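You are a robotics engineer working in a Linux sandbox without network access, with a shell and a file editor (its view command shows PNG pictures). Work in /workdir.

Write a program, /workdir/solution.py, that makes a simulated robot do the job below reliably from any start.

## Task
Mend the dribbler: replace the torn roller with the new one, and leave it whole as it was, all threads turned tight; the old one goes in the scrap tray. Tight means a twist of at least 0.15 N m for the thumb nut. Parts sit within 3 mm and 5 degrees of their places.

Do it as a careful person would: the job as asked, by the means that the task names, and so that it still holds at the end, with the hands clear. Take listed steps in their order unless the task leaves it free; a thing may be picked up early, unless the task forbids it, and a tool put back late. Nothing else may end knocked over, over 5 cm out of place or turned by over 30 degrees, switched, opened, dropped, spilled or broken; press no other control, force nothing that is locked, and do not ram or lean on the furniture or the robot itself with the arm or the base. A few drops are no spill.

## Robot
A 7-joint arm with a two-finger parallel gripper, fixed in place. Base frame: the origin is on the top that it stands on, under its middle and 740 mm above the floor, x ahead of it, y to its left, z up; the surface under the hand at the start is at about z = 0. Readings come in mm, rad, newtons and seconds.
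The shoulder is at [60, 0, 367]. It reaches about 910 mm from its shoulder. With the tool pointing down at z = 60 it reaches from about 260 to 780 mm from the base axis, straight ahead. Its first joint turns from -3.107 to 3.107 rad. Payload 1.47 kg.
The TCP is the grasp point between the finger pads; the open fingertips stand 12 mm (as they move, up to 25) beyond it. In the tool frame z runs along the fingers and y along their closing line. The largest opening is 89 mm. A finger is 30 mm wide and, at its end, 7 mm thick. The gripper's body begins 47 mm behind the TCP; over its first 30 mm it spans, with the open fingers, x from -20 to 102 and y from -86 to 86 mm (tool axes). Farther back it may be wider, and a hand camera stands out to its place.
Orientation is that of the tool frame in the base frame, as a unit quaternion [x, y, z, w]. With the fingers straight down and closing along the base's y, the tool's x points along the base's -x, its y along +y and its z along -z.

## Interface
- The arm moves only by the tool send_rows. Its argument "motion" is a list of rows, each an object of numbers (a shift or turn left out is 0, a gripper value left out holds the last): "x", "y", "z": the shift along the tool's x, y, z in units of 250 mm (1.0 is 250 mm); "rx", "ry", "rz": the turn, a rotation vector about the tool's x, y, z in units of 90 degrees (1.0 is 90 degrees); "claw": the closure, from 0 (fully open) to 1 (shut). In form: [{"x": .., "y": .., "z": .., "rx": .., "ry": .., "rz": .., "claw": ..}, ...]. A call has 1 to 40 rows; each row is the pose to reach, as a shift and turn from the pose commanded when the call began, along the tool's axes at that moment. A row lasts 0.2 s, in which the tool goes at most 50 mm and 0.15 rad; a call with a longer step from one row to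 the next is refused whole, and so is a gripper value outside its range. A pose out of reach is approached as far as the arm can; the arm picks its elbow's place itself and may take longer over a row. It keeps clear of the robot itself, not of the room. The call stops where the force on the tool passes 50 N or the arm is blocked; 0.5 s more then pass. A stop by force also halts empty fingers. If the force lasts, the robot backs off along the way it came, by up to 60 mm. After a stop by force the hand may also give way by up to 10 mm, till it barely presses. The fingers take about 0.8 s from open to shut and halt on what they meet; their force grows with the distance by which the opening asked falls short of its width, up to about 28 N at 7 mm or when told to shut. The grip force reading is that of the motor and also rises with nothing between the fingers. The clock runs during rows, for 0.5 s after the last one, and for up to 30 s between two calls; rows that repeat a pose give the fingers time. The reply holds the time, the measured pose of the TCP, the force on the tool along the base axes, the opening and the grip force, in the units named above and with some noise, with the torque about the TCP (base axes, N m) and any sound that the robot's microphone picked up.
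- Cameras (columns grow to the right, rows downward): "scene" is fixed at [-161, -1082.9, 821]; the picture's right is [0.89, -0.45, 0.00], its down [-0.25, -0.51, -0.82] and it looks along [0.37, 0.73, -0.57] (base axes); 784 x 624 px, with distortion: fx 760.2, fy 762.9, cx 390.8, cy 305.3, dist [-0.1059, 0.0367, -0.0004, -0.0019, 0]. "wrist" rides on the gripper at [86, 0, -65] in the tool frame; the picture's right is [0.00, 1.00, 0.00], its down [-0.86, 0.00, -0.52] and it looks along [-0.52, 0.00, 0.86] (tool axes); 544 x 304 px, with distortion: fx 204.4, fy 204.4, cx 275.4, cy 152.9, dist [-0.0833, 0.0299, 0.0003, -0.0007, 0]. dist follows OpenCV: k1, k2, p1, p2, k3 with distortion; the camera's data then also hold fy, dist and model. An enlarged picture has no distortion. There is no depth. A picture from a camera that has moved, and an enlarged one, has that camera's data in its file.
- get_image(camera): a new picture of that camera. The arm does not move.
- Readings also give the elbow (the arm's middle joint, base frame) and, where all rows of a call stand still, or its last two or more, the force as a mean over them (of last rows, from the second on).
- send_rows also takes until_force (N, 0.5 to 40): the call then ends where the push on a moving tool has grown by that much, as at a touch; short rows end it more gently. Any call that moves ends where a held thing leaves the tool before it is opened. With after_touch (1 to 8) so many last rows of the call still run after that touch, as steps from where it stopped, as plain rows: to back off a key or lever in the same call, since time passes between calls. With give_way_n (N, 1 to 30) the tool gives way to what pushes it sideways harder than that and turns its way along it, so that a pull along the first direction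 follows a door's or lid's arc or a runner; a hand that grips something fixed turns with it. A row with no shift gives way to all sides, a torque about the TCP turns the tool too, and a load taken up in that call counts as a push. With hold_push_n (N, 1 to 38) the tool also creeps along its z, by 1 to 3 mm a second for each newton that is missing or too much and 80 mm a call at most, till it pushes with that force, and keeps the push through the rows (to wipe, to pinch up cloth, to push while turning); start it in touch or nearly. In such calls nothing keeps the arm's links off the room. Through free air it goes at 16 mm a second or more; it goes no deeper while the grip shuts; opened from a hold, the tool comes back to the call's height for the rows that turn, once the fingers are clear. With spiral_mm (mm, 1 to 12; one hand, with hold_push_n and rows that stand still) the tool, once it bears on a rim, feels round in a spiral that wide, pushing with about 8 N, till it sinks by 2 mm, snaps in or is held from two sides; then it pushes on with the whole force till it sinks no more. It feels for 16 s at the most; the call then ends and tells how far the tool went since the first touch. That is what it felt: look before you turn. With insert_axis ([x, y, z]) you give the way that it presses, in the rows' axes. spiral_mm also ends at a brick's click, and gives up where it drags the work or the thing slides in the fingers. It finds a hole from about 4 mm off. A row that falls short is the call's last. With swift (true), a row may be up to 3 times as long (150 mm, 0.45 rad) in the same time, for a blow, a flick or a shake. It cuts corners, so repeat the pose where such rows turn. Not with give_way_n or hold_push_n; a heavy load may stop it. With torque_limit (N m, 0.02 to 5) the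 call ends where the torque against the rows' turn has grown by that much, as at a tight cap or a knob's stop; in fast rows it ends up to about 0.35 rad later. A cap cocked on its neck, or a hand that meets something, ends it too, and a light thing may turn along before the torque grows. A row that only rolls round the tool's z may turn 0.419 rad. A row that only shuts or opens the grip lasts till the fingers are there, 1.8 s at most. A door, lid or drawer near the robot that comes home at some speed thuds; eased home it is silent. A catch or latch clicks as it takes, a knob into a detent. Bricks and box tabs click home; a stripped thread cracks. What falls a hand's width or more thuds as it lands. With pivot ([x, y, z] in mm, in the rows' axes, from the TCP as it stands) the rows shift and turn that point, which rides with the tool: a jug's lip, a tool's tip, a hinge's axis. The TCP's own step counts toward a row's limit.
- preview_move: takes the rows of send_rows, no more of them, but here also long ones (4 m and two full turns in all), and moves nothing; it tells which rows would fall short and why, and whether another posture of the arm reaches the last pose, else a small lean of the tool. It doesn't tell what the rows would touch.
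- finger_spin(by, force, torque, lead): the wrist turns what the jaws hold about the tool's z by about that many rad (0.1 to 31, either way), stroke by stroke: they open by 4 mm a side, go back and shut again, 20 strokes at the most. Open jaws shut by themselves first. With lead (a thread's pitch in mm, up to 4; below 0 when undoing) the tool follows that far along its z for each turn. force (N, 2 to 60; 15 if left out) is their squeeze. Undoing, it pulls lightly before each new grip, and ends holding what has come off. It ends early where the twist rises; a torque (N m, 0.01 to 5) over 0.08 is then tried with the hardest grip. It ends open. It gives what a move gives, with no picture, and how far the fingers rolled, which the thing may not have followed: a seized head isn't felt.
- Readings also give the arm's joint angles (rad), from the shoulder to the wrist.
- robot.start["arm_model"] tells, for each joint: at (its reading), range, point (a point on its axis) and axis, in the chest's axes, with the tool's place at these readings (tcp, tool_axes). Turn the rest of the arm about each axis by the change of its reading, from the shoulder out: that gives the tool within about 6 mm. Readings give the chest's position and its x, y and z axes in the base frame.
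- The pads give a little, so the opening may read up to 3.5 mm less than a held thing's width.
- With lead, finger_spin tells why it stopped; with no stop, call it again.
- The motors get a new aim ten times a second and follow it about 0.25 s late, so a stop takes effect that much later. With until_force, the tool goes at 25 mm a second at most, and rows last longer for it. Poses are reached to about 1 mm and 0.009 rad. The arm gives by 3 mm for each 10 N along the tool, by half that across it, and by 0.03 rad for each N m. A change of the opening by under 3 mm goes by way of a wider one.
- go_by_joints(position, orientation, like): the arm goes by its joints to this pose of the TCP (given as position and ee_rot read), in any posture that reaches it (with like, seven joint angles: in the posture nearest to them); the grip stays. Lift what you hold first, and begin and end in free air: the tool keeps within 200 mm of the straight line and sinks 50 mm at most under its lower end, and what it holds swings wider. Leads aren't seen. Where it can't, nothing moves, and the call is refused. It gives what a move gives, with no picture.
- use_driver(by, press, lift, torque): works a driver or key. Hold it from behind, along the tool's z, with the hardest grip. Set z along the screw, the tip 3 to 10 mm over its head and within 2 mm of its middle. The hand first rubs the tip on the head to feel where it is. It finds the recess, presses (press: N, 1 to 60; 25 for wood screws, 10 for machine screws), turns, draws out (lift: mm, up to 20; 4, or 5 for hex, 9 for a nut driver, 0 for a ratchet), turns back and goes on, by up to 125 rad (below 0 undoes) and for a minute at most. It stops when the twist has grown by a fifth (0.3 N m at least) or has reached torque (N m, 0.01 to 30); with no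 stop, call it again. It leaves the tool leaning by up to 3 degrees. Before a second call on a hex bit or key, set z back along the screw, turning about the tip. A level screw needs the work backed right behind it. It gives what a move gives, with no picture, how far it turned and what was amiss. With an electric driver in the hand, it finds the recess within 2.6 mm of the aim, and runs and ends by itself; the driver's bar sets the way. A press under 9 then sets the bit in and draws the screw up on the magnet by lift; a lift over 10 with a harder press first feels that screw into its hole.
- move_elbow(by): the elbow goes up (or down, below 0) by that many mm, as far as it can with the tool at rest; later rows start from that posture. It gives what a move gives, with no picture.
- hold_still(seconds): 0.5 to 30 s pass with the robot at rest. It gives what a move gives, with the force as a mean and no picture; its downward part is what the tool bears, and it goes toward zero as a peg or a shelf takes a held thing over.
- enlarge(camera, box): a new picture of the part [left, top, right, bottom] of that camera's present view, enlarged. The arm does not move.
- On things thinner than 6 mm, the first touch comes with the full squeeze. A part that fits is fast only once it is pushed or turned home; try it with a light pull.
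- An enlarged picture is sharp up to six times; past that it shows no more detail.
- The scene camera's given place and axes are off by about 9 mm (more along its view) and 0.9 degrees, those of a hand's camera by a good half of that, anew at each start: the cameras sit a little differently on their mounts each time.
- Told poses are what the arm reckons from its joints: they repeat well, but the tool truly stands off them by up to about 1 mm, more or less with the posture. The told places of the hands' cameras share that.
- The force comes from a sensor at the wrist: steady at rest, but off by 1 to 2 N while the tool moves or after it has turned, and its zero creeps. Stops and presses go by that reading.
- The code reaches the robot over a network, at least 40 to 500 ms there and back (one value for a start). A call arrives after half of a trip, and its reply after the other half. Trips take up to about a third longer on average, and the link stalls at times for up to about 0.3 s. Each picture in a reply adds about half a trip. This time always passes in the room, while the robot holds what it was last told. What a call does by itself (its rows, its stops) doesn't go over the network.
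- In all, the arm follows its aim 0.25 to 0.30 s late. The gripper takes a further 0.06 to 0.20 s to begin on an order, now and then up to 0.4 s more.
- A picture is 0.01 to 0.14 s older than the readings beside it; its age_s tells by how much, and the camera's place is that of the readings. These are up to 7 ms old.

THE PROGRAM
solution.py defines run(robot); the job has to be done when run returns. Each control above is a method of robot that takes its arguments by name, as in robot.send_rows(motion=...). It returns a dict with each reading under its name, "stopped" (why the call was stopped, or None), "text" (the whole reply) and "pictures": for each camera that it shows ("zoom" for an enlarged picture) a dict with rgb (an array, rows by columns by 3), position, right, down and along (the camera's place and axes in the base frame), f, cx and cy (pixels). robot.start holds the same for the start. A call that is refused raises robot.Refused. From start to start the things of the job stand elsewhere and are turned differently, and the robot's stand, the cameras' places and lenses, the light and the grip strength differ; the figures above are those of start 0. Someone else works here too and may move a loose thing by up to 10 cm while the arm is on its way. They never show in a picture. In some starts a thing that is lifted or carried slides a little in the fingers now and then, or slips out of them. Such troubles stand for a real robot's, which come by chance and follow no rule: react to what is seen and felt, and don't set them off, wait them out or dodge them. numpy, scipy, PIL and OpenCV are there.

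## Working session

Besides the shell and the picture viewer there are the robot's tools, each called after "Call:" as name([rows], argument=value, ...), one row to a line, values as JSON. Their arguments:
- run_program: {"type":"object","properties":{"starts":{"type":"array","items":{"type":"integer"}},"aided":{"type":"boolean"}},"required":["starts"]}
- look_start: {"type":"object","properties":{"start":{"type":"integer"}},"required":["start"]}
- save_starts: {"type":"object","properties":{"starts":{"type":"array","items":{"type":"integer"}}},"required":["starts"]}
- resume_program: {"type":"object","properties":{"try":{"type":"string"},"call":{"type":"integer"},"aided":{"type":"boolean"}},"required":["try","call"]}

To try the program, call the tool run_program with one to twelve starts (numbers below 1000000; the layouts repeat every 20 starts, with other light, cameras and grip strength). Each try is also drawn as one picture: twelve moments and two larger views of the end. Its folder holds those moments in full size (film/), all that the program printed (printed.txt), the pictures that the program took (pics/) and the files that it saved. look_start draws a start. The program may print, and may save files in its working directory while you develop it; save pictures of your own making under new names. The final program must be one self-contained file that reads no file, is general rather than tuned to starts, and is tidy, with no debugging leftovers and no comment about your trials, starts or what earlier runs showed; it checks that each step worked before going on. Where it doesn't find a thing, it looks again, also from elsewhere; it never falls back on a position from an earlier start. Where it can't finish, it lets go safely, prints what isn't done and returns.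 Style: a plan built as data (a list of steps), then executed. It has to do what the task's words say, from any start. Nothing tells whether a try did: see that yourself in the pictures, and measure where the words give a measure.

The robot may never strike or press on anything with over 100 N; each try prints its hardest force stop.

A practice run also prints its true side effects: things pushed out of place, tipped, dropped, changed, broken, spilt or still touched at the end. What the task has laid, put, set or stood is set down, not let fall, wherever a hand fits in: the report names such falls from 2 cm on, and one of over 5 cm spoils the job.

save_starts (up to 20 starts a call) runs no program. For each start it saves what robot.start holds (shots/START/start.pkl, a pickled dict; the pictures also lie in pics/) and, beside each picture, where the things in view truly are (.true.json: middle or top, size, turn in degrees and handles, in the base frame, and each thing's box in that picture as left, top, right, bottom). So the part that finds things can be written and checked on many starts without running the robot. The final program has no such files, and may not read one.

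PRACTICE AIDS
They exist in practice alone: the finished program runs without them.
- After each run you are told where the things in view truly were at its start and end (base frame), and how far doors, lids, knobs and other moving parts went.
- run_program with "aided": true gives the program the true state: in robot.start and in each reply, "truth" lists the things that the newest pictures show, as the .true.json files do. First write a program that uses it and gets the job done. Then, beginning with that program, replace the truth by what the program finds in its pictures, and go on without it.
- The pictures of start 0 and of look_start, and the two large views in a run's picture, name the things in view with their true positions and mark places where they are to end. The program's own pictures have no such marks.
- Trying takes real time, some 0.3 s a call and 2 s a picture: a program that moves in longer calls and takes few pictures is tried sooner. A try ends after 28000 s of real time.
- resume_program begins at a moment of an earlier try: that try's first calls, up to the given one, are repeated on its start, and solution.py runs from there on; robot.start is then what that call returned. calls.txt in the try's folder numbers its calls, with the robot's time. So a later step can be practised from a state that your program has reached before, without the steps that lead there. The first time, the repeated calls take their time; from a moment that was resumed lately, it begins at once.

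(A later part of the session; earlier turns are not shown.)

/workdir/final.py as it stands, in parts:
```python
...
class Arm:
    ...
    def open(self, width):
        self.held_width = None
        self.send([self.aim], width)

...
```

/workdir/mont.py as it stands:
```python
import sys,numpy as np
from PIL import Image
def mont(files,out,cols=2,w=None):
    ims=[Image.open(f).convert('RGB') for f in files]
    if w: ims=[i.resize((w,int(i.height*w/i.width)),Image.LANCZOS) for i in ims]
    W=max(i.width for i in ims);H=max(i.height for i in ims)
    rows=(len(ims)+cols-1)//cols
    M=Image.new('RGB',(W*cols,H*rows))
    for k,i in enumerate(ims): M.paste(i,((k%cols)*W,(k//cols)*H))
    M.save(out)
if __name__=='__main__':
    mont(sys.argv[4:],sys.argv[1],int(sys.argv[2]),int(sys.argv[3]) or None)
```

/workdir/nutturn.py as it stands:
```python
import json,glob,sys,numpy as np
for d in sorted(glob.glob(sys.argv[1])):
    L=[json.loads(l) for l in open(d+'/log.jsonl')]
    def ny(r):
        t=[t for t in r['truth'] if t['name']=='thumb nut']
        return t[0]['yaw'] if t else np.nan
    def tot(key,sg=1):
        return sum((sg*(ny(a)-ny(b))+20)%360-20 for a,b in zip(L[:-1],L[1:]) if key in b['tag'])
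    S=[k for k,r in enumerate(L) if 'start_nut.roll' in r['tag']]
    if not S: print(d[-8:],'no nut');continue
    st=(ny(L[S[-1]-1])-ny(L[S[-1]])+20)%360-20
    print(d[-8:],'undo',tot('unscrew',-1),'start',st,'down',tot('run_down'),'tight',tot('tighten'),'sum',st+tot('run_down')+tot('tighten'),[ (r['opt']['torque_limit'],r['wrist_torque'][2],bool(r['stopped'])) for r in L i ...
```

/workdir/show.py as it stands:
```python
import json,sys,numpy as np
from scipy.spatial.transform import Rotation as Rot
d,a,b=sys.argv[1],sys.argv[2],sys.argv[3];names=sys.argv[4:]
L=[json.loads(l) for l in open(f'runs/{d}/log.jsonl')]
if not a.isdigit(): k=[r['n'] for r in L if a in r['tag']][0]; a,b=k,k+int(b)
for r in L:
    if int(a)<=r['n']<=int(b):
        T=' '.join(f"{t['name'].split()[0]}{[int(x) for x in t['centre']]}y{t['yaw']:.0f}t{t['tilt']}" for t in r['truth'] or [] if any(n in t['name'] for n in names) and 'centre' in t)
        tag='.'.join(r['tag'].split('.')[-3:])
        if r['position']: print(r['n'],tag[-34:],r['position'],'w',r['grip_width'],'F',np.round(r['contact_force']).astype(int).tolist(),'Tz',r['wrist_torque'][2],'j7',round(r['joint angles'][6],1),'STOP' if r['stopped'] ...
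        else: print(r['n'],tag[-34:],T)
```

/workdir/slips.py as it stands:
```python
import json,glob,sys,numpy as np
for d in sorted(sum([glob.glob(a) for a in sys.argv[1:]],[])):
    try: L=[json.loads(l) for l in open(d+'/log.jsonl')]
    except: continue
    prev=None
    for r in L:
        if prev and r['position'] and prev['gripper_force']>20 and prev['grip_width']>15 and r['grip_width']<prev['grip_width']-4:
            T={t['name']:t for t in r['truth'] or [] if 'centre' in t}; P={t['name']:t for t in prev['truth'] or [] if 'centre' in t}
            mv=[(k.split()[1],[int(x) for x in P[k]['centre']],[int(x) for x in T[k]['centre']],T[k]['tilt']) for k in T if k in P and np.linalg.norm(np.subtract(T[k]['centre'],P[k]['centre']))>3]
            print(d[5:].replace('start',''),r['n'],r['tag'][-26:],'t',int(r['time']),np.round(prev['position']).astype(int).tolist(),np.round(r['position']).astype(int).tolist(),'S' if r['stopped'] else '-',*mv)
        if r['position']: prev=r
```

Call:
run_program(starts=[238,406,420,424,428,429,433,434,435,437], aided=true)

```text
start 238: the program ran to its end; ended at 432 s after 290 calls; force stops 0; side effects: none; picture: runs/027_start238/film.png
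truly, at the start (base frame, mm): new roller middle [341.0, -194.0, 28.0], turned 87.0 degrees; drive gear middle [385.0, -74.0, 84.0], turned -45.0 degrees; side plate middle [402.0, -91.0, 98.0], turned -45.0 degrees; thumb nut middle [419.0, -108.0, 104.0], turned -45.0 degrees; torn roller middle [385.0, -74.0, 49.0], turned -45.0 degrees; scrap tray top [216.0, 81.0, 4.0], turned -61.0 degrees; leaflet middle [517.0, 131.0, 133.0], turned -32.0 degrees
truly, at the end (base frame, mm): new roller middle [385.0, -74.0, 49.0], turned 76.0 degrees; drive gear middle [386.0, -74.0, 84.0], turned -27.0 degrees; side plate middle [403.0, -91.0, 98.0], turned -45.0 degrees; thumb nut middle [419.0, -108.0, 104.0], turned 134.0 degrees; torn roller middle [247.0, 99.0, 32.0], turned 28.0 degrees; scrap tray top [216.0, 81.0, 4.0], turned -61.0 degrees; leaflet middle [517.0, 131.0, 133.0], turned -32.0 degrees; scrap tray middle [216.0, 81.0, 15.0], turned -61.0 degrees
The dribbler is mended and the torn roller is in the scrap tray.
t 432.4 calls 290

start 406: the program ran to its end; ended at 472 s after 306 calls; force stops 0; side effects: none; picture: runs/027_start406/film.png
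truly, at the start (base frame, mm): new roller middle [539.0, -274.0, 28.0], turned 95.0 degrees; drive gear middle [491.0, -109.0, 84.0], turned -45.0 degrees; side plate middle [508.0, -126.0, 98.0], turned -45.0 degrees; thumb nut middle [525.0, -143.0, 104.0], turned -45.0 degrees; torn roller middle [491.0, -109.0, 49.0], turned -45.0 degrees; scrap tray top [349.0, 39.0, 4.0], turned -61.0 degrees; leaflet middle [698.0, 42.0, 133.0], turned -49.0 degrees; scrap tray middle [349.0, 39.0, 15.0], turned -61.0 degrees
truly, at the end (base frame, mm): new roller middle [492.0, -110.0, 49.0], turned 79.0 degrees; drive gear middle [492.0, -109.0, 84.0], turned -37.0 degrees; side plate middle [509.0, -126.0, 98.0], turned -45.0 degrees; thumb nut middle [525.0, -143.0, 104.0], turned 129.0 degrees; torn roller middle [354.0, 42.0, 32.0], turned 9.0 degrees; scrap tray top [349.0, 39.0, 4.0], turned -61.0 degrees; leaflet middle [698.0, 42.0, 133.0], turned -49.0 degrees; scrap tray middle [349.0, 39.0, 15.0], turned -61.0 degrees
The dribbler is mended and the torn roller is in the scrap tray.
t 471.5 calls 306

start 420: the program ran to its end; ended at 621 s after 363 calls; force stops 0; side effects: none; picture: runs/027_start420/film.png
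truly, at the start (base frame, mm): new roller middle [286.0, -412.0, 28.0], turned -154.0 degrees; drive gear middle [270.0, -275.0, 84.0], turned -90.0 degrees; side plate middle [270.0, -299.0, 98.0], turned -90.0 degrees; thumb nut middle [270.0, -323.0, 104.0], turned -90.0 degrees; torn roller middle [270.0, -275.0, 49.0], turned -90.0 degrees; scrap tray top [276.0, -35.0, 4.0], turned -102.0 degrees; scrap tray middle [276.0, -35.0, 15.0], turned -102.0 degrees; leaflet middle [505.0, -308.0, 133.0], turned -92.0 degrees
truly, at the end (base frame, mm): new roller middle [270.0, -275.0, 49.0], turned -175.0 degrees; drive gear middle [270.0, -275.0, 84.0], turned -85.0 degrees; side plate middle [270.0, -299.0, 98.0], turned -90.0 degrees; thumb nut middle [270.0, -323.0, 104.0], turned 76.0 degrees; torn roller middle [309.0, -42.0, 32.0], turned 0.0 degrees; scrap tray top [276.0, -35.0, 4.0], turned -102.0 degrees; leaflet middle [505.0, -308.0, 133.0], turned -92.0 degrees; scrap tray middle [276.0, -35.0, 15.0], turned -102.0 degrees
lay the side plate aside: the part slipped out of the fingers
The dribbler is mended and the torn roller is in the scrap tray.
t 620.7 calls 363

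start 424: the program ran to its end; ended at 556 s after 295 calls; force stops 0; side effects: none; picture: runs/027_start424/film.png
truly, at the start (base frame, mm): new roller middle [468.0, 157.0, 28.0], turned -95.0 degrees; drive gear middle [325.0, 170.0, 84.0], turned 0.0 degrees; side plate middle [349.0, 170.0, 98.0], turned 0.0 degrees; thumb nut middle [373.0, 170.0, 104.0], turned 0.0 degrees; torn roller middle [325.0, 170.0, 49.0], turned 0.0 degrees; scrap tray top [196.0, 141.0, 4.0], turned 8.0 degrees; leaflet middle [325.0, 418.0, 133.0], turned -3.0 degrees; scrap tray middle [196.0, 141.0, 15.0], turned 8.0 degrees
truly, at the end (base frame, mm): new roller middle [325.0, 170.0, 49.0], turned -108.0 degrees; drive gear middle [325.0, 170.0, 84.0], turned 0.0 degrees; side plate middle [349.0, 170.0, 98.0], turned 0.0 degrees; thumb nut middle [373.0, 170.0, 104.0], turned -180.0 degrees; torn roller middle [216.0, 171.0, 32.0], turned 49.0 degrees; scrap tray top [196.0, 141.0, 4.0], turned 8.0 degrees; scrap tray middle [196.0, 141.0, 15.0], turned 8.0 degrees; leaflet middle [325.0, 418.0, 133.0], turned -3.0 degrees
The dribbler is mended and the torn roller is in the scrap tray.
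t 555.4 calls 295

start 428: the program ran to its end; ended at 487 s after 292 calls; force stops 0; side effects: none; picture: runs/027_start428/film.png
truly, at the start (base frame, mm): new roller middle [194.0, -470.0, 28.0], turned -135.0 degrees; drive gear middle [170.0, -325.0, 84.0], turned -90.0 degrees; side plate middle [170.0, -349.0, 98.0], turned -90.0 degrees; thumb nut middle [170.0, -373.0, 104.0], turned -90.0 degrees; torn roller middle [170.0, -325.0, 49.0], turned -90.0 degrees; scrap tray top [176.0, -166.0, 4.0], turned -79.0 degrees; leaflet middle [451.0, -329.0, 133.0], turned -103.0 degrees; scrap tray middle [176.0, -166.0, 15.0], turned -79.0 degrees
truly, at the end (base frame, mm): new roller middle [170.0, -325.0, 49.0], turned -151.0 degrees; drive gear middle [170.0, -325.0, 84.0], turned -90.0 degrees; side plate middle [170.0, -349.0, 98.0], turned -90.0 degrees; thumb nut middle [170.0, -373.0, 104.0], turned 79.0 degrees; torn roller middle [195.0, -192.0, 32.0], turned -55.0 degrees; scrap tray top [176.0, -166.0, 4.0], turned -79.0 degrees; scrap tray middle [176.0, -166.0, 15.0], turned -79.0 degrees; leaflet middle [451.0, -329.0, 133.0], turned -103.0 degrees
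The dribbler is mended and the torn roller is in the scrap tray.
t 487.2 calls 292

start 429: the program ran to its end; ended at 477 s after 315 calls; force stops 0; side effects: none; picture: runs/027_start429/film.png
truly, at the start (base frame, mm): new roller middle [739.0, -339.0, 28.0], turned 19.0 degrees; drive gear middle [527.0, -145.0, 84.0], turned -45.0 degrees; side plate middle [544.0, -162.0, 98.0], turned -45.0 degrees; thumb nut middle [561.0, -179.0, 104.0], turned -45.0 degrees; torn roller middle [527.0, -145.0, 49.0], turned -45.0 degrees; scrap tray top [315.0, -52.0, 4.0], turned -63.0 degrees; scrap tray middle [315.0, -52.0, 15.0], turned -63.0 degrees
truly, at the end (base frame, mm): new roller middle [527.0, -145.0, 49.0], turned 0.0 degrees; drive gear middle [527.0, -145.0, 84.0], turned -45.0 degrees; side plate middle [544.0, -162.0, 98.0], turned -45.0 degrees; thumb nut middle [561.0, -179.0, 104.0], turned 123.0 degrees; torn roller middle [335.0, -52.0, 32.0], turned -10.0 degrees; scrap tray top [315.0, -52.0, 4.0], turned -63.0 degrees; leaflet middle [703.0, 51.0, 133.0], turned -35.0 degrees; scrap tray middle [315.0, -52.0, 15.0], turned -63.0 degrees
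The dribbler is mended and the torn roller is in the scrap tray.
t 477.3 calls 315

start 433: the program ran to its end; ended at 504 s after 319 calls; force stops 0; side effects: none; picture: runs/027_start433/film.png
truly, at the start (base frame, mm): new roller middle [611.0, -77.0, 28.0], turned 141.0 degrees; drive gear middle [491.0, -109.0, 84.0], turned -45.0 degrees; side plate middle [508.0, -126.0, 98.0], turned -45.0 degrees; thumb nut middle [525.0, -143.0, 104.0], turned -45.0 degrees; torn roller middle [491.0, -109.0, 49.0], turned -45.0 degrees; scrap tray top [364.0, -55.0, 4.0], turned -45.0 degrees; leaflet middle [693.0, 75.0, 133.0], turned -49.0 degrees; scrap tray middle [364.0, -55.0, 15.0], turned -45.0 degrees
truly, at the end (base frame, mm): new roller middle [491.0, -109.0, 49.0], turned 137.0 degrees; drive gear middle [492.0, -110.0, 84.0], turned -44.0 degrees; side plate middle [509.0, -126.0, 98.0], turned -45.0 degrees; thumb nut middle [525.0, -143.0, 104.0], turned 125.0 degrees; torn roller middle [364.0, -55.0, 32.0], turned -6.0 degrees; scrap tray top [364.0, -55.0, 4.0], turned -45.0 degrees; scrap tray middle [364.0, -55.0, 15.0], turned -45.0 degrees; leaflet middle [693.0, 75.0, 133.0], turned -49.0 degrees
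tighten the thumb nut: the nut still gave way under the twist
The dribbler is mended and the torn roller is in the scrap tray.
t 503.5 calls 319

start 434: the program ran to its end; ended at 463 s after 294 calls; force stops 0; side effects: none; picture: runs/027_start434/film.png
truly, at the start (base frame, mm): new roller middle [452.0, -31.0, 28.0], turned -68.0 degrees; drive gear middle [375.0, 170.0, 84.0], turned 0.0 degrees; side plate middle [399.0, 170.0, 98.0], turned 0.0 degrees; thumb nut middle [423.0, 170.0, 104.0], turned 0.0 degrees; torn roller middle [375.0, 170.0, 49.0], turned 0.0 degrees; scrap tray top [227.0, 184.0, 4.0], turned 7.0 degrees; leaflet middle [352.0, 384.0, 133.0], turned -1.0 degrees; scrap tray middle [227.0, 184.0, 15.0], turned 7.0 degrees
truly, at the end (base frame, mm): new roller middle [375.0, 170.0, 49.0], turned -63.0 degrees; drive gear middle [375.0, 170.0, 84.0], turned 1.0 degrees; side plate middle [399.0, 170.0, 98.0], turned 1.0 degrees; thumb nut middle [423.0, 170.0, 104.0], turned 167.0 degrees; torn roller middle [239.0, 213.0, 32.0], turned 41.0 degrees; scrap tray top [225.0, 186.0, 4.0], turned 7.0 degrees; leaflet middle [352.0, 384.0, 133.0], turned -1.0 degrees; scrap tray middle [225.0, 186.0, 15.0], turned 7.0 degrees
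put the torn roller in the scrap tray: the torn roller did not come to rest at the expected height
draw back: the part slipped out of the fingers
The dribbler is mended and the torn roller is in the scrap tray.
t 463.0 calls 294

start 435: the program ran to its end; ended at 420 s after 290 calls; force stops 0; side effects: none; picture: runs/027_start435/film.png
truly, at the start (base frame, mm): new roller middle [547.0, -60.0, 28.0], turned 30.0 degrees; drive gear middle [456.0, -145.0, 84.0], turned -45.0 degrees; side plate middle [473.0, -162.0, 98.0], turned -45.0 degrees; thumb nut middle [490.0, -179.0, 104.0], turned -45.0 degrees; torn roller middle [456.0, -145.0, 49.0], turned -45.0 degrees; scrap tray top [302.0, -70.0, 4.0], turned -84.0 degrees; scrap tray middle [302.0, -70.0, 15.0], turned -84.0 degrees
truly, at the end (base frame, mm): new roller middle [456.0, -144.0, 49.0], turned 0.0 degrees; drive gear middle [457.0, -145.0, 84.0], turned -45.0 degrees; side plate middle [473.0, -162.0, 98.0], turned -45.0 degrees; thumb nut middle [490.0, -179.0, 104.0], turned 124.0 degrees; torn roller middle [329.0, -77.0, 32.0], turned -17.0 degrees; scrap tray top [302.0, -70.0, 4.0], turned -84.0 degrees; scrap tray middle [302.0, -70.0, 15.0], turned -84.0 degrees; leaflet middle [649.0, 59.0, 133.0], turned -52.0 degrees
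The dribbler is mended and the torn roller is in the scrap tray.
t 419.5 calls 290

start 437: the program ran to its end; ended at 793 s after 467 calls; force stops 0; side effects: none; picture: runs/027_start437/film.png
truly, at the start (base frame, mm): new roller middle [320.0, -121.0, 28.0], turned -169.0 degrees; drive gear middle [456.0, -74.0, 84.0], turned -45.0 degrees; side plate middle [473.0, -91.0, 98.0], turned -45.0 degrees; thumb nut middle [490.0, -108.0, 104.0], turned -45.0 degrees; torn roller middle [456.0, -74.0, 49.0], turned -45.0 degrees; scrap tray top [343.0, 71.0, 4.0], turned -45.0 degrees; leaflet middle [567.0, 104.0, 133.0], turned -42.0 degrees; scrap tray middle [343.0, 71.0, 15.0], turned -45.0 degrees
truly, at the end (base frame, mm): new roller middle [456.0, -74.0, 49.0], turned 169.0 degrees; drive gear middle [457.0, -74.0, 84.0], turned -71.0 degrees; side plate middle [473.0, -91.0, 98.0], turned -45.0 degrees; thumb nut middle [490.0, -108.0, 104.0], turned -2.0 degrees; torn roller middle [342.0, 72.0, 32.0], turned 14.0 degrees; scrap tray top [343.0, 71.0, 4.0], turned -45.0 degrees; leaflet middle [567.0, 104.0, 133.0], turned -42.0 degrees; scrap tray middle [343.0, 71.0, 15.0], turned -45.0 degrees
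lay the thumb nut aside: the part slipped out of the fingers
lay the thumb nut aside: the thumb nut is not in sight
lay the thumb nut aside: the arm was stopped: stopped in row 1: the held thing left the tool; the commanded pose is now the measured one
The dribbler is mended and the torn roller is in the scrap tray.
t 792.8 calls 467
```

```bash
cd /workdir; python3 nutturn.py 'runs/027*' | cut -c1-200; python3 show.py 027_start434 scrap 28 torn tray | cut -c1-200
```

```text
start238 undo 2371.0 start 255.0 down 1911.0 tight 20.0 sum 2186.0 [(0.22, -0.08, True), (0.27, 0.15, False), (0.2, -0.12, True)]
start406 undo 2372.0 start 96.0 down 2063.0 tight 26.0 sum 2185.0 [(0.22, -0.13, True), (0.27, 0.19, False), (0.2, -0.15, True)]
start420 undo 2372.0 start 269.0 down 1888.0 tight 30.0 sum 2187.0 [(0.22, -0.13, True), (0.27, 0.2, False), (0.2, -0.06, True)]
start424 undo 2374.0 start 253.0 down 1907.0 tight 27.0 sum 2187.0 [(0.22, -0.02, True), (0.27, -0.09, True), (0.2, -0.09, True)]
start428 undo 2371.0 start 248.0 down 1922.0 tight 17.0 sum 2187.0 [(0.22, -0.13, True), (0.27, 0.18, False), (0.2, -0.09, True)]
start429 undo 2372.0 start 247.0 down 1924.0 tight 16.0 sum 2187.0 [(0.22, -0.03, True), (0.27, 0.15, False), (0.2, -0.11, True)]
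start433 undo 2372.0 start 250.0 down 1914.0 tight 10.0 sum 2174.0 [(0.22, -0.15, True), (0.27, 0.22, False), (0.2, 0.24, False), (0.13, -0.16, True), (0.22, -0.13, True), (0.27, 0.15, False), (0.2, -
start434 undo 2372.0 start 250.0 down 1919.0 tight 15.0 sum 2184.0 [(0.22, -0.15, True), (0.27, -0.11, True), (0.2, -0.12, True)]
start435 undo 2374.0 start 238.0 down 1931.0 tight 17.0 sum 2186.0 [(0.22, -0.08, True), (0.27, 0.19, False), (0.2, -0.1, True)]
start437 undo 2368.0 start 260.0 down 2032.0 tight 15.0 sum 2307.0 [(0.22, -0.07, True), (0.27, 0.14, False), (0.2, -0.08, True)]
141 search.view_from_above.travel [279.2, 245.9, 299.5] w 19.5 F [0, 0, 0] Tz -0.02 j7 -0.1  torn[272, 239, 251]y43t12 scrap[227, 184, 15]y7t0 
142 search.view_from_above.look torn[272, 239, 252]y43t12 scrap[227, 184, 15]y7t0
143 scrap.set_down.travel [244.9, 209.8, 189.4] w 19.5 F [0, 0, 0] Tz 0.0 j7 -0.2  torn[245, 210, 140]y44t0 scrap[227, 184, 15]y7t0 
144 scrap.set_down.to_height [244.9, 210.4, 97.9] w 19.5 F [0, 0, 0] Tz -0.01 j7 0.0  torn[245, 210, 48]y44t0 scrap[227, 184, 15]y7t0 
145 set_down.feel_to.to_height [245.3, 210.3, 82.1] w 17.3 F [1, -3, 8] Tz 0.03 j7 0.2 STOP torn[244, 210, 32]y44t5 scrap[226, 185, 15]y7t0 
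146 recover.to_height [246.6, 211.1, 94.3] w 0.0 F [0, 0, 0] Tz 0.0 j7 0.1 STOP torn[239, 214, 32]y41t1 scrap[225, 186, 15]y7t0 
147 recover.to_height [245.9, 210.4, 153.8] w 0.0 F [0, 0, 0] Tz 0.0 j7 -0.2  torn[239, 213, 32]y41t0 scrap[225, 186, 15]y7t0 
148 examine.look_round.travel [246.2, 210.5, 153.8] w 60.2 F [2, 1, -1] Tz 0.0 j7 -2.1  torn[239, 213, 32]y41t0 scrap[225, 186, 15]y7t0 
149 examine.look_round.zoom torn[239, 213, 32]y41t0 scrap[225, 186, 15]y7t0
150 examine.look_round.travel [245.7, 210.0, 153.6] w 60.2 F [0, 0, 0] Tz 0.0 j7 -0.2  torn[239, 213, 32]y41t0 scrap[225, 186, 15]y7t0 
151 examine.look_round.zoom torn[239, 213, 32]y41t0 scrap[225, 186, 15]y7t0
152 examine.look_round.travel [245.8, 210.2, 153.8] w 60.2 F [0, 0, 0] Tz 0.0 j7 1.5  torn[239, 213, 32]y41t0 scrap[225, 186, 15]y7t0 
153 examine.look_round.zoom torn[239, 213, 32]y41t0 scrap[225, 186, 15]y7t0
154 approach.travel.right_elbow [245.6, 210.0, 153.8] w 60.2 F [0, 0, 0] Tz -0.01 j7 1.8  torn[239, 213, 32]y41t0 scrap[225, 186, 15]y7t0 
155 take_loose.approach.travel [451.7, -34.1, 153.5] w 35.8 F [0, 0, 0] Tz 0.01 j7 -0.0  torn[239, 213, 32]y41t0 scrap[225, 186, 15]y7t0 
156 approach.sight.zoom torn[239, 213, 32]y41t0 scrap[225, 186, 15]y7t0
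157 take.take_loose.approach [450.1, -32.9, 96.7] w 35.8 F [0, 0, 0] Tz -0.01 j7 -0.1  torn[239, 213, 32]y41t0 scrap[225, 186, 15]y7t0 
158 approach.sight.zoom torn[239, 213, 32]y41t0 scrap[225, 186, 15]y7t0
159 take.take_loose.approach [450.3, -32.0, 96.5] w 35.8 F [0, 0, 0] Tz 0.0 j7 -0.1  torn[239, 213, 32]y41t0 scrap[225, 186, 15]y7t0 
160 close_on.feel_to.to_height [450.7, -32.3, 57.7] w 35.5 F [0, 0, 0] Tz 0.0 j7 -0.1  torn[239, 213, 32]y41t0 scrap[225, 186, 15]y7t0 
161 take_loose.close_on.grip [450.8, -32.3, 57.8] w 20.5 F [0, 0, 0] Tz -0.01 j7 -0.1  torn[239, 213, 32]y41t0 scrap[225, 186, 15]y7t0 
162 take_loose.sight.zoom torn[239, 213, 32]y41t0 scrap[225, 186, 15]y7t0
163 take_loose.lift.to_height [450.4, -32.4, 187.7] w 20.5 F [0, 0, 0] Tz 0.0 j7 0.0  torn[239, 213, 32]y41t0 scrap[225, 186, 15]y7t0 
164 bring.hold_over.travel [373.2, 168.6, 188.5] w 20.5 F [0, 0, 0] Tz -0.01 j7 0.5  torn[239, 213, 32]y41t0 scrap[225, 186, 15]y7t0 
165 bring.check_hold.rest [372.4, 169.1, 188.3] w 20.5 F [0, 0, 0] Tz -0.01 j7 0.5  torn[239, 213, 32]y41t0 scrap[225, 186, 15]y7t0 
166 check_hold.sight.zoom torn[239, 213, 32]y41t0 scrap[225, 186, 15]y7t0
167 bring.hold_over.travel [372.3, 169.1, 188.3] w 20.5 F [0, 0, 0] Tz -0.01 j7 0.5  torn[239, 213, 32]y41t0 scrap[225, 186, 15]y7t0 
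168 fit.lower_on_pin.to_height [372.7, 169.1, 167.9] w 20.5 F [0, 0, 0] Tz 0.0 j7 0.5  torn[239, 213, 32]y41t0 scrap[225, 186, 15]y7t0 
169 lower_on_pin.feel_to.to_height [373.3, 169.7, 78.8] w 19.8 F [0, 1, 1] Tz 0.01 j7 0.6 STOP torn[239, 213, 32]y41t0 scrap[225, 186, 15]y7t0 
```

```bash
cd /workdir; python3 slips.py 'runs/027*'; python3 - <<'E'
import json,numpy as np
L=[json.loads(l) for l in open('runs/027_start437/log.jsonl')]
last=None
for r in L[60:260]:
    tag='.'.join(r['tag'].split('.')[-4:])
    if not r['position'] or 'search' in r['tag'] or 'look_round' in r['tag']: continue
    T=' '.join(f"{t['name'].split()[0]}{[int(x) for x in t['centre']]}y{t['yaw']:.0f}t{t['tilt']}" for t in r['truth'] or [] if 'nut' in t['name'] and 'centre' in t)
    if r['n']>72 and r['n']<200: print(r['n'],tag[-40:],r['position'],'w',r['grip_width'],'F',np.round(r['contact_force']).astype(int).tolist(),(r['stopped'] or '')[17:50],T,r['heard'] or '')
E
```

```text
027_420 115 park.set_down.travel t 184 [269, -275, 160] [140, -360, 161] S ('plate', [269, -299, 136], [187, -274, 5], 169)
027_434 146 recover.to_height t 236 [245, 210, 82] [247, 211, 94] S ('roller', [244, 210, 32], [239, 214, 32], 1)
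73 unscrew [489.4, -108.1, 129.4] w 23.9 F [0, 0, -1]  thumb[490, -108, 107]y95t0 
74 unscrew.comes_free.to_height [489.4, -108.1, 129.4] w 23.9 F [4, -1, -8]  thumb[490, -108, 107]y95t0 
75 unscrew.comes_free.to_height [489.4, -108.1, 129.4] w 23.9 F [0, 0, -2]  thumb[490, -108, 107]y95t0 
76 unscrew.open [489.7, -108.3, 128.9] w 34.1 F [0, 0, -1]  thumb[490, -108, 107]y95t0 
77 unscrew.wind_to.roll [489.9, -108.8, 129.3] w 34.1 F [0, 0, -1]  thumb[490, -108, 107]y95t0 
78 unscrew.grip [489.7, -108.7, 129.1] w 23.6 F [0, 0, 0]  thumb[490, -108, 107]y95t0 
79 unscrew.shift [489.6, -108.7, 129.1] w 23.6 F [2, -1, -3]  thumb[490, -108, 107]y95t0 
80 unscrew.roll [489.6, -108.2, 129.6] w 23.6 F [-1, 1, -4]  thumb[490, -108, 108]y-1t0 
81 unscrew [489.6, -108.2, 129.6] w 23.6 F [-1, 1, -2]  thumb[490, -108, 108]y-1t0 
82 unscrew.comes_free.to_height [489.5, -108.2, 129.6] w 23.6 F [3, 0, -8]  thumb[490, -108, 108]y-1t0 
83 unscrew.comes_free.to_height [489.6, -108.2, 129.6] w 23.6 F [0, 0, -2]  thumb[490, -108, 108]y-1t0 
84 unscrew.open [489.9, -108.9, 129.5] w 34.1 F [0, 0, -1]  thumb[490, -108, 108]y-1t0 
85 unscrew.wind_to.roll [489.6, -108.4, 129.8] w 34.1 F [0, 0, 0]  thumb[490, -108, 108]y-1t0 
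86 unscrew.grip [489.7, -108.4, 129.8] w 23.9 F [0, 0, 0]  thumb[490, -108, 108]y-1t0 
87 unscrew.shift [489.6, -108.4, 129.8] w 23.9 F [2, 0, -3]  thumb[490, -108, 108]y-1t0 
88 unscrew.roll [489.7, -108.1, 130.3] w 23.9 F [0, 0, -2]  thumb[490, -108, 108]y-97t0 
89 unscrew [489.7, -108.1, 130.3] w 23.9 F [0, 0, -1]  thumb[490, -108, 108]y-97t0 
90 unscrew.comes_free.to_height [489.6, -108.1, 130.3] w 23.9 F [3, -1, -8]  thumb[490, -108, 108]y-97t0 
91 unscrew.comes_free.to_height [489.7, -108.1, 130.3] w 23.9 F [0, 0, -1]  thumb[490, -108, 108]y-97t0 
92 unscrew.open [489.6, -108.1, 130.1] w 34.1 F [0, 0, -1]  thumb[490, -108, 108]y-97t0 
93 unscrew.wind_to.roll [489.3, -108.3, 130.2] w 34.1 F [0, 0, -1]  thumb[490, -108, 108]y-97t0 
94 unscrew.grip [489.5, -108.7, 130.2] w 23.9 F [1, -1, 0]  thumb[490, -108, 108]y-97t0 
95 unscrew.shift [489.5, -108.7, 130.2] w 23.9 F [2, 0, -4]  thumb[490, -108, 108]y-97t0 
96 unscrew.roll [489.5, -108.5, 131.9] w 23.6 F [0, 0, -1]  thumb[490, -108, 110]y163t0 
97 unscrew [489.9, -108.3, 130.9] w 23.6 F [0, 0, -1]  thumb[490, -108, 109]y163t0 
98 unscrew.comes_free.to_height [489.9, -108.3, 134.1] w 23.6 F [0, 0, -1]  thumb[490, -108, 112]y163t0 
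99 unscrew.lift.to_height [489.7, -108.4, 137.3] w 23.6 F [0, 0, 0]  thumb[490, -108, 115]y163t0 
100 unscrew.lift.to_height [489.2, -108.0, 160.1] w 23.6 F [0, 0, 0]  thumb[490, -108, 138]y163t0 
101 park.set_down.travel [385.5, -183.4, 159.4] w 23.6 F [0, 0, -1]  thumb[386, -183, 137]y20t0 
102 park.set_down.travel [375.4, -191.1, 159.6] w 22.0 F [0, 0, -1]  thumb[356, -220, 15]y-73t168 ['heard: thud']
103 park.set_down.to_height [373.5, -189.0, 124.2] w 0.0 F [-1, 1, -2]  the held thing left the tool; th thumb[333, -254, 8]y-72t180 
104 recover.to_height [375.3, -189.9, 156.2] w 0.0 F [0, 0, -2]  thumb[333, -254, 8]y-72t180 
173 recover.open [374.4, -189.9, 301.5] w 71.9 F [0, 0, -2]  thumb[333, -254, 8]y-72t180 
174 take.take_mounted.travel.right_elbow [374.4, -189.6, 301.1] w 71.9 F [0, 0, -2]  thumb[333, -254, 8]y-72t180 
175 park.take.take_mounted.travel [491.7, -109.2, 156.9] w 40.0 F [0, 0, -2]  thumb[333, -254, 8]y-72t180 
176 park.take.take_mounted.to_height [491.4, -109.2, 150.0] w 40.0 F [0, 0, -2]  thumb[333, -254, 8]y-72t180 
177 take_mounted.close_on.feel_to.to_height [491.5, -109.3, 127.3] w 40.0 F [0, 0, 0]  thumb[333, -254, 8]y-72t180 
178 take.take_mounted.close_on.grip [491.6, -109.3, 128.1] w 0.0 F [0, 0, 0]  the held thing left the tool; th thumb[333, -254, 8]y-72t180 
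179 recover.to_height [491.7, -109.0, 154.7] w 0.0 F [0, 0, 0]  thumb[333, -254, 8]y-72t180 
195 take_loose.turn_over.tip.travel [325.8, -260.9, 155.0] w 40.0 F [0, 0, 0]  thumb[333, -254, 8]y-72t180 
196 take_loose.turn_over.tip.travel [323.8, -264.2, 154.8] w 40.0 F [0, 0, 0]  thumb[333, -254, 8]y-72t180 
197 take.take_loose.turn_over.tip [323.9, -264.5, 155.3] w 40.0 F [2, 1, 4]  thumb[333, -254, 8]y-72t180 
198 take_loose.turn_over.tip.to_height [323.0, -264.4, 51.5] w 40.0 F [2, 1, 4]  thumb[333, -254, 8]y-72t180 
199 turn_over.tip.feel_to.to_height [323.5, -263.8, 24.5] w 40.0 F [0, 0, 1]  the force on the tool changed by thumb[333, -254, 8]y-72t180 
```

```bash
cd /workdir; python3 show.py 027_start437 104 195 nut | cut -c1-150 | grep -v travel; ls runs/027_start437 | grep -E '^p1(0[5-9]|[1-9][0-9]).*png' | head -70 | cut -c1-80 | head -8
```

```text
104 recover.to_height [375.3, -189.9, 156.2] w 0.0 F [0, 0, -2] Tz 0.0 j7 -0.0  thumb[333, -254, 8]y-72t180 
106 examine.look_round.zoom thumb[333, -254, 8]y-72t180
108 examine.look_round.zoom thumb[333, -254, 8]y-72t180
110 examine.look_round.zoom thumb[333, -254, 8]y-72t180
112 search.view_from_above.look thumb[333, -254, 8]y-72t180
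113 search.finder.zoom thumb[333, -254, 8]y-72t180
116 examine.look_round.zoom thumb[333, -254, 8]y-72t180
118 examine.look_round.zoom thumb[333, -254, 8]y-72t180
120 examine.look_round.zoom thumb[333, -254, 8]y-72t180
122 search.view_from_above.look thumb[333, -254, 8]y-72t180
123 search.finder.zoom thumb[333, -254, 8]y-72t180
124 search.finder.zoom thumb[333, -254, 8]y-72t180
127 examine.look_round.zoom thumb[333, -254, 8]y-72t180
129 examine.look_round.zoom thumb[333, -254, 8]y-72t180
131 examine.look_round.zoom thumb[333, -254, 8]y-72t180
133 search.view_from_above.look thumb[333, -254, 8]y-72t180
134 search.finder.zoom thumb[333, -254, 8]y-72t180
135 search.finder.zoom thumb[333, -254, 8]y-72t180
136 search.finder.zoom thumb[333, -254, 8]y-72t180
137 search.finder.zoom thumb[333, -254, 8]y-72t180
140 examine.look_round.zoom thumb[333, -254, 8]y-72t180
142 examine.look_round.zoom thumb[333, -254, 8]y-72t180
144 examine.look_round.zoom thumb[333, -254, 8]y-72t180
146 search.view_from_above.look thumb[333, -254, 8]y-72t180
147 search.finder.zoom thumb[333, -254, 8]y-72t180
148 search.finder.zoom thumb[333, -254, 8]y-72t180
149 search.finder.zoom thumb[333, -254, 8]y-72t180
152 examine.look_round.zoom thumb[333, -254, 8]y-72t180
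154 examine.look_round.zoom thumb[333, -254, 8]y-72t180
156 examine.look_round.zoom thumb[333, -254, 8]y-72t180
158 search.view_from_above.look thumb[333, -254, 8]y-72t180
159 search.finder.zoom thumb[333, -254, 8]y-72t180
163 examine.look_round.zoom thumb[333, -254, 8]y-72t180
165 examine.look_round.zoom thumb[333, -254, 8]y-72t180
167 examine.look_round.zoom thumb[333, -254, 8]y-72t180
169 search.view_from_above.look thumb[333, -254, 8]y-72t180
170 search.finder.zoom thumb[333, -254, 8]y-72t180
171 search.finder.zoom thumb[333, -254, 8]y-72t180
172 search.finder.zoom thumb[333, -254, 8]y-72t180
173 recover.open [374.4, -189.9, 301.5] w 71.9 F [0, 0, -2] Tz 0.01 j7 0.3  thumb[333, -254, 8]y-72t180 
176 take.take_mounted.to_height [491.4, -109.2, 150.0] w 40.0 F [0, 0, -2] Tz 0.0 j7 0.6  thumb[333, -254, 8]y-72t180 
177 close_on.feel_to.to_height [491.5, -109.3, 127.3] w 40.0 F [0, 0, 0] Tz 0.01 j7 0.6  thumb[333, -254, 8]y-72t180 
178 take_mounted.close_on.grip [491.6, -109.3, 128.1] w 0.0 F [0, 0, 0] Tz 0.0 j7 0.6 STOP thumb[333, -254, 8]y-72t180 
179 recover.to_height [491.7, -109.0, 154.7] w 0.0 F [0, 0, 0] Tz -0.01 j7 0.6  thumb[333, -254, 8]y-72t180 
181 examine.look_round.zoom thumb[333, -254, 8]y-72t180
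183 examine.look_round.zoom thumb[333, -254, 8]y-72t180
185 examine.look_round.zoom thumb[333, -254, 8]y-72t180
187 search.view_from_above.look thumb[333, -254, 8]y-72t180
188 search.finder.zoom thumb[333, -254, 8]y-72t180
190 examine.look_round.zoom thumb[333, -254, 8]y-72t180
192 examine.look_round.zoom thumb[333, -254, 8]y-72t180
194 examine.look_round.zoom thumb[333, -254, 8]y-72t180
p106_park.take.take_loose.examine.look_round.zoom.png
p108_park.take.take_loose.examine.look_round.zoom.png
p110_park.take.take_loose.examine.look_round.zoom.png
p112_park.take.take_loose.examine.search_part.search.view_from_above.look.png
p113_park.take.take_loose.examine.search_part.search.finder.zoom.png
p116_park.take.take_loose.examine.look_round.zoom.png
p118_park.take.take_loose.examine.look_round.zoom.png
p120_park.take.take_loose.examine.look_round.zoom.png
```

```bash
cd /workdir; python3 - <<'E'
import json,numpy as np
for d in ('433','437'):
  L=[json.loads(l) for l in open(f'runs/027_start{d}/log.jsonl')]
  for i,r in enumerate(L):
    if r['position'] and (('torque_limit' in r['opt'] and (d=='437' or r['stopped'] or 'twist' in r['tag'])) or (d=='437' and 'start_nut' in r['tag'])):
        T=' '.join(f"{t['centre']}y{t['yaw']:.0f}t{t['tilt']}" for t in r['truth'] or [] if 'nut' in t['name'] and 'centre' in t)
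        print(d,r['n'],r['tag'][-24:],r['position'],'w',r['grip_width'],'Tz',L[i-1]['wrist_torque'] and L[i-1]['wrist_torque'][2],r['wrist_torque'][2],r['opt'].get('torque_limit',''),(r['stopped'] or '')[:17],T,r['heard'] or '')
E
```

```text
433 274 run_down_nut.roll [525.7, -144.1, 125.2] w 24.0 Tz 0.02 -0.14 0.13 stopped in row 9: [525.0, -143.0, 104.0]y135t0 
433 279 ghten_nut.twist_nut.roll [524.8, -143.0, 125.0] w 24.0 Tz 0.0 -0.15 0.22 stopped in row 31 [525.0, -143.0, 104.0]y130t0 
433 284 ghten_nut.twist_nut.roll [525.7, -143.8, 126.0] w 24.0 Tz 0.11 0.22 0.27  [525.0, -143.0, 104.0]y126t0 
433 289 ghten_nut.twist_nut.roll [525.3, -143.4, 125.9] w 24.0 Tz 0.04 0.24 0.2  [525.0, -143.0, 104.0]y125t0 
433 295 en_nut.run_down_nut.roll [525.4, -144.0, 130.0] w 24.0 Tz -0.02 -0.16 0.13 stopped in row 2: [525.0, -143.0, 104.0]y138t0 
433 303 ghten_nut.twist_nut.roll [524.9, -143.3, 125.5] w 24.0 Tz 0.0 -0.13 0.22 stopped in row 7: [525.0, -143.0, 104.0]y132t0 
433 308 ghten_nut.twist_nut.roll [525.5, -143.5, 125.4] w 24.0 Tz -0.01 0.15 0.27  [525.0, -143.0, 104.0]y127t0 
433 313 ghten_nut.twist_nut.roll [524.8, -143.3, 125.6] w 24.0 Tz 0.08 -0.09 0.2 stopped in row 8: [525.0, -143.0, 104.0]y125t0 
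437 372 ke_loose.approach.travel [376.1, -190.2, 154.9] w 40.0 Tz 0.0 0.0   [377.0, -190.0, 8.0]y2t0 
437 374 take.take_loose.approach [376.3, -190.5, 57.9] w 40.0 Tz None 0.0   [377.0, -190.0, 8.0]y2t0 
437 376 take.take_loose.approach [377.1, -189.5, 58.2] w 40.0 Tz None 0.0   [377.0, -190.0, 8.0]y2t0 
437 377 ose_on.feel_to.to_height [376.5, -190.0, 29.7] w 40.0 Tz 0.0 0.0   [377.0, -190.0, 8.0]y2t0 
437 378 take_loose.close_on.grip [376.6, -190.0, 29.6] w 23.9 Tz 0.0 0.0   [378.0, -190.0, 8.0]y2t0 
437 380 ake_loose.lift.to_height [376.9, -189.5, 159.7] w 23.9 Tz None -0.01   [378.0, -189.0, 138.0]y2t0 
437 381 t.bring.hold_over.travel [489.3, -107.2, 159.2] w 23.9 Tz -0.01 0.0   [490.0, -106.0, 138.0]y145t0 
437 382 ut.bring.check_hold.rest [489.3, -107.2, 159.3] w 23.9 Tz 0.0 0.0   [490.0, -106.0, 138.0]y145t0 
437 384 t.bring.hold_over.travel [489.3, -107.2, 159.3] w 23.9 Tz None 0.0   [490.0, -106.0, 138.0]y145t0 
437 385 t.lower_on_pin.to_height [489.7, -107.7, 140.5] w 23.9 Tz 0.0 0.0   [490.0, -107.0, 119.0]y145t0 
437 386 on_pin.feel_to.to_height [490.0, -108.3, 131.3] w 23.9 Tz 0.0 0.0  stopped in row 4: [490.0, -108.0, 110.0]y145t0 
437 387 start_nut.to_height [489.7, -108.2, 131.4] w 23.9 Tz 0.0 -0.01   [490.0, -108.0, 110.0]y145t1 
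437 388 start_nut.roll [489.8, -108.3, 130.5] w 23.9 Tz -0.01 0.01 0.1  [490.0, -108.0, 108.0]y-115t0 
437 389 start_nut.to_height [489.8, -108.2, 130.5] w 23.9 Tz 0.01 0.01   [490.0, -108.0, 108.0]y-115t0 
437 390 nut.comes_free.to_height [489.8, -108.2, 130.5] w 23.9 Tz 0.01 0.0   [490.0, -108.0, 108.0]y-115t0 
437 391 nut.comes_free.to_height [489.8, -108.2, 130.5] w 23.9 Tz 0.0 -0.01   [490.0, -108.0, 108.0]y-115t0 
437 392 start_nut.open [489.8, -108.2, 130.4] w 34.1 Tz -0.01 0.0   [490.0, -108.0, 108.0]y-115t0 
437 398 run_down_nut.roll [489.3, -108.8, 130.8] w 23.9 Tz 0.0 0.01 0.13  [490.0, -108.0, 108.0]y-7t0 
437 404 run_down_nut.roll [489.8, -108.6, 130.0] w 23.9 Tz -0.01 0.02 0.13  [490.0, -108.0, 107.0]y101t0 
437 410 run_down_nut.roll [489.5, -108.5, 129.2] w 23.9 Tz 0.02 -0.02 0.13  [490.0, -108.0, 106.0]y-151t0 
437 416 run_down_nut.roll [489.4, -108.7, 129.0] w 23.9 Tz 0.01 0.0 0.13  [490.0, -108.0, 106.0]y-44t0 
437 422 run_down_nut.roll [489.9, -108.5, 128.3] w 23.6 Tz -0.01 -0.02 0.13  [490.0, -108.0, 105.0]y64t0 
437 428 run_down_nut.roll [489.9, -108.5, 127.5] w 23.9 Tz 0.0 -0.02 0.13  [490.0, -108.0, 105.0]y172t0 
437 434 run_down_nut.roll [489.5, -108.5, 126.7] w 23.9 Tz 0.01 -0.01 0.13  [490.0, -108.0, 104.0]y-80t0 
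437 440 run_down_nut.roll [489.6, -108.7, 126.2] w 23.9 Tz -0.02 0.02 0.13  [490.0, -108.0, 104.0]y28t0 
437 446 run_down_nut.roll [489.8, -108.8, 126.0] w 23.6 Tz 0.02 -0.12 0.13 stopped in row 3: [490.0, -108.0, 104.0]y13t0 
437 451 ghten_nut.twist_nut.roll [490.5, -108.4, 125.6] w 23.9 Tz -0.02 -0.07 0.22 stopped in row 19 [490.0, -108.0, 104.0]y4t0 
437 456 ghten_nut.twist_nut.roll [489.3, -108.2, 125.3] w 23.6 Tz 0.04 0.14 0.27  [490.0, -108.0, 104.0]y-2t0 
437 461 ghten_nut.twist_nut.roll [489.8, -108.4, 125.9] w 23.9 Tz -0.06 -0.08 0.2 stopped in row 3: [490.0, -108.0, 104.0]y-2t0 
```

```bash
cd /workdir; d=runs/027_start437; python3 mont.py m.png 4 420 $d/p106*.png $d/p112*.png $d/p113*.png $d/p116*.png $d/p118*.png $d/p123*.png $d/p124*.png $d/p127*.png $d/p134*.png $d/p137*.png $d/p140*.png $d/p149*.png $d/p152*.png $d/p159*.png $d/p163*.png $d/p188*.png; python3 show.py 027_start437 104 195 nut | grep 'look_round.travel' | cut -c1-70 | awk 'NR%3==0'; grep -E '^(110|113|120) ' $d/match.txt
```

```text
109 examine.look_round.travel [375.4, -190.2, 156.7] w 60.1 F [0, 0, 0
117 examine.look_round.travel [414.5, 98.3, 211.0] w 60.1 F [0, -1, -1
126 examine.look_round.travel [365.1, 144.4, 210.1] w 60.1 F [0, 0, 0]
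138 examine.look_round.travel [315.5, 66.7, 179.9] w 60.1 F [0, 0, 0] 
143 examine.look_round.travel [304.3, 118.1, 155.1] w 60.1 F [0, 0, -1
153 examine.look_round.travel [364.6, 4.6, 155.8] w 60.1 F [0, 0, -2] 
161 examine.look_round.travel [385.2, 83.6, 222.9] w 60.1 F [0, 0, 0] 
166 examine.look_round.travel [386.1, 124.5, 210.9] w 60.1 F [0, 0, -1
184 examine.look_round.travel [489.7, -108.0, 154.6] w 60.1 F [0, 1, 1
193 examine.look_round.travel [331.0, -252.7, 154.7] w 60.1 F [0, 1, 2
110 72 near [ 373.5 -189.     0. ] d [18.1 -9.9] yaw 0.0 q 0.03
110 72 near [ 391.6 -198.9    0. ] d [-0.1  0. ] yaw 0.0 q 0.02
110 96 near [ 373.5 -189.     0. ] d [ 14.2 -14.5] yaw 0.0 q 0.04
110 96 near [ 387.7 -203.5    0. ] d [-0.1  0.2] yaw 0.0 q 0.02
110 80 near [ 373.5 -189.     0. ] d [ 7.  15.9] yaw 92.0 q 0.06
110 80 near [ 380.5 -173.1    0. ] d [-0.3  0. ] yaw 92.5 q 0.04
110 80 near [ 380.2 -167.2    0. ] d [ 8.8 -4.4] yaw 270.4 q 0.04
110 72 near [ 373.5 -189.     0. ] d [20.6  5.4] yaw 229.3 q 0.08
110 72 near [ 394.1 -183.6    0. ] d [-1.3  1. ] yaw 234.1 q 0.05
110 72 near [ 393.5 -184.3    0. ] d [-2.4 -0.8] yaw 406.2 q 0.03
113 72 near [421.  91.   0.] d [ -9.9 -14.6] yaw 0.0 q 0.33
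113 72 near [411.1  76.4   0. ] d [ 0.1 -0.2] yaw 0.0 q 0.31
113 96 near [421.  91.   0.] d [-10.2  -9. ] yaw 0.0 q 0.28
113 96 near [410.8  82.    0. ] d [ 0. -0.] yaw 0.0 q 0.26
113 80 near [421.  91.   0.] d [-11.5 -13.8] yaw 41.8 q 0.37
113 80 near [409.5  77.2   0. ] d [0.1 0.1] yaw 43.2 q 0.35
113 80 near [413.9  81.2   0. ] d [-3.9 -4. ] yaw 222.9 q 0.31
113 72 near [421.  91.   0.] d [-7.6  9.1] yaw 228.8 q 0.88
113 72 near [413.4 100.1   0. ] d [-0.2 -0.4] yaw 228.4 q 0.83
113 72 near [412.7  99.4   0. ] d [  4.8 -10.1] yaw 407.5 q 0.07
120 72 near [413.2  99.7   0. ] d [12.3 15.7] yaw 0.0 q 0.11
120 72 near [425.5 115.5   0. ] d [0.2 0.1] yaw 0.0 q 0.10
120 96 near [413.2  99.7   0. ] d [15.5 12.7] yaw 0.0 q 0.12
120 96 near [428.6 112.4   0. ] d [-0.   0.2] yaw 0.0 q 0.10
120 80 near [413.2  99.7   0. ] d [  2.5 -19.5] yaw 222.7 q 0.26
120 80 near [415.6  80.3   0. ] d [0.2 0.2] yaw 220.4 q 0.25
120 80 near [411.2  76.2   0. ] d [-7.3 -6.4] yaw 406.7 q 0.21
120 72 near [413.2  99.7   0. ] d [  1.5 -19.9] yaw 52.8 q 0.26
120 72 near [414.7  79.9   0. ] d [-0.  -0.1] yaw 56.3 q 0.23
120 72 near [415.3  80.7   0. ] d [-8.  4.] yaw 228.0 q 0.23
```

View /workdir/m.png

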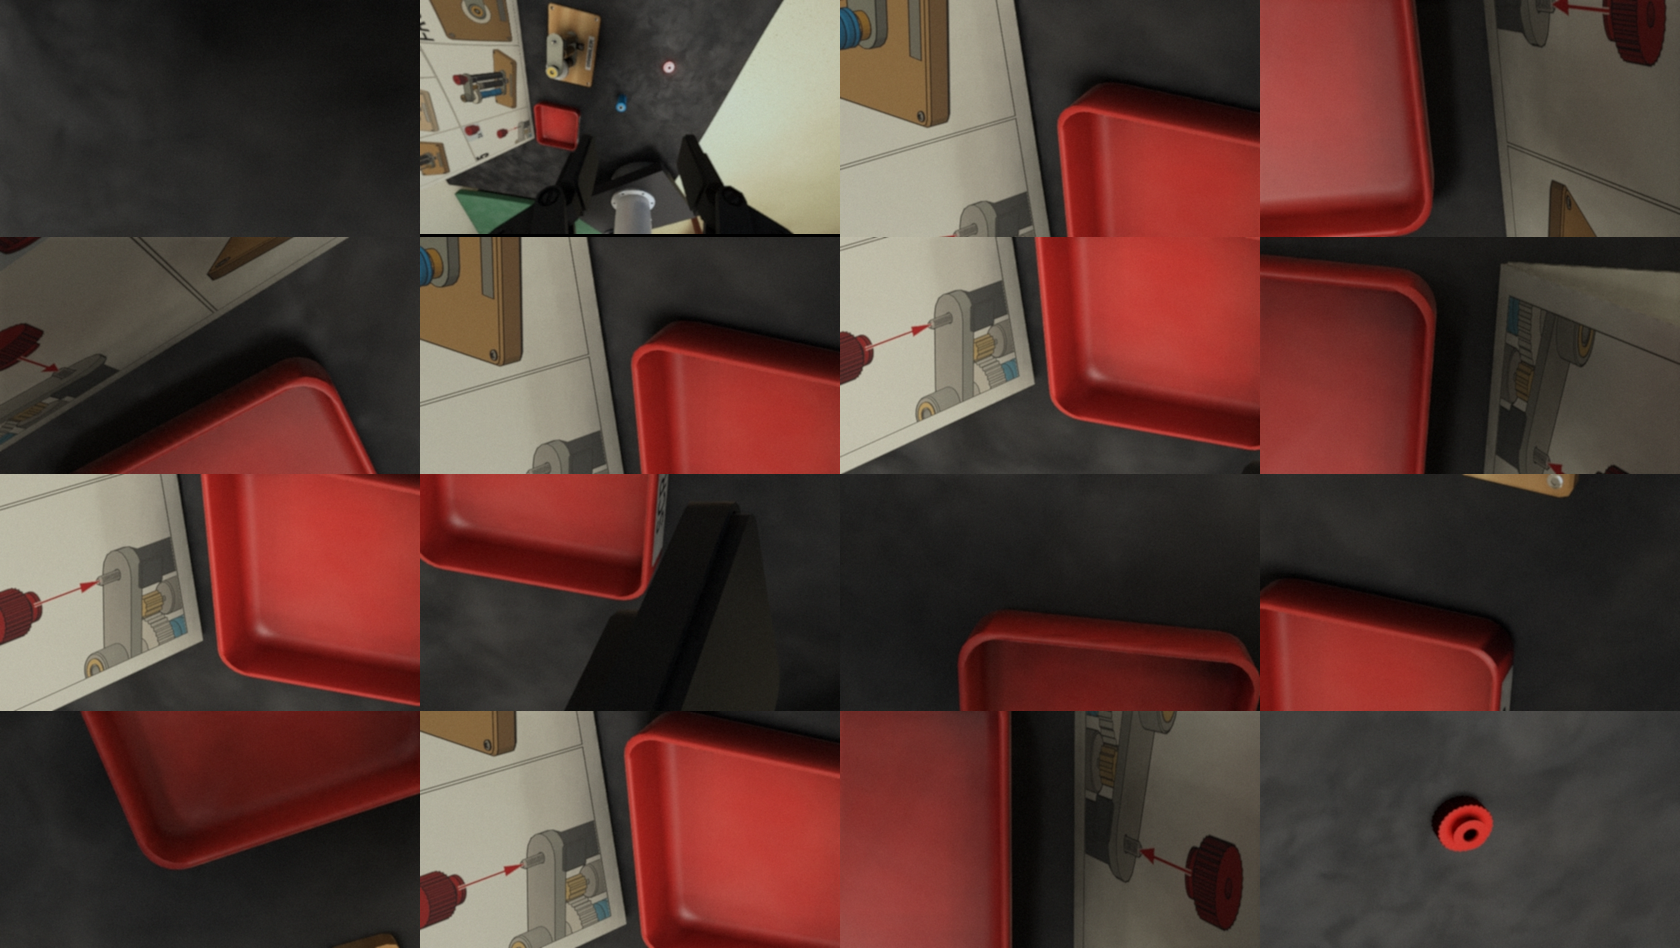

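```bash
cd /workdir; cat far.py
```

```text
import glob,json,pickle,sys,types,time,numpy as np
from final import *
from leaf import views_of
from shp import view,PARTS
st=pickle.load(open('shots/0/start.pkl','rb'))
def job_of(d):
    vs,T,dr=views_of(d); j=Job(types.SimpleNamespace(start=st)); j.dribbler=dr; j.table=Table(vs,dr)
    L=[json.loads(l) for l in open(d+'/log.jsonl')]
    tr=[t for r in L[:60] for t in r['truth'] or [] if t['name']=='scrap tray'][0]
    j.tray=Pose(np.array(tr.get('centre',tr.get('top')),float)*FLAT,np.radians(tr['yaw'])); return j
for d in sorted(sum([glob.glob(a) for a in sys.argv[1:]],[])):
    j=job_of(d); fs=sorted(glob.glob(d+'/p*examine*view_from_above.look.png'))
    for f in fs[::max(1,len(fs)//3)][:4]:
        v,T=view(f); j.loose={}
        for p in PARTS.values():
            t=T.get(p.name)
            if t and t['centre'][2]<40 and not (p is NEW and t['centre'][2]>35):
                y=np.radians(t['yaw']); j.loose[p]=Lie(p,np.array(t['centre'])*FLAT-(24*heading(y) if p is PLATE else 0),y)
        out=[]
        for p,l in j.loose.items():
            if not v.shows(l.place+10*UP): continue
            t0=time.time(); R=j.likely_places(v,p,[p,*FALLEN[p]],v.position); c=np.array(T[p.name]['centre'])
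            k=[i for i,r in enumerate(R) if apart(r,c)<(36 if p is PLATE else 22)]
            out.append(f"{p.name[:4]} t{T[p.name]['tilt']} #{k[0] if k else '-'} {time.time()-t0:.0f}s")
        print(d[5:],f.split('/')[-1][:4],'; '.join(out),flush=True)
```

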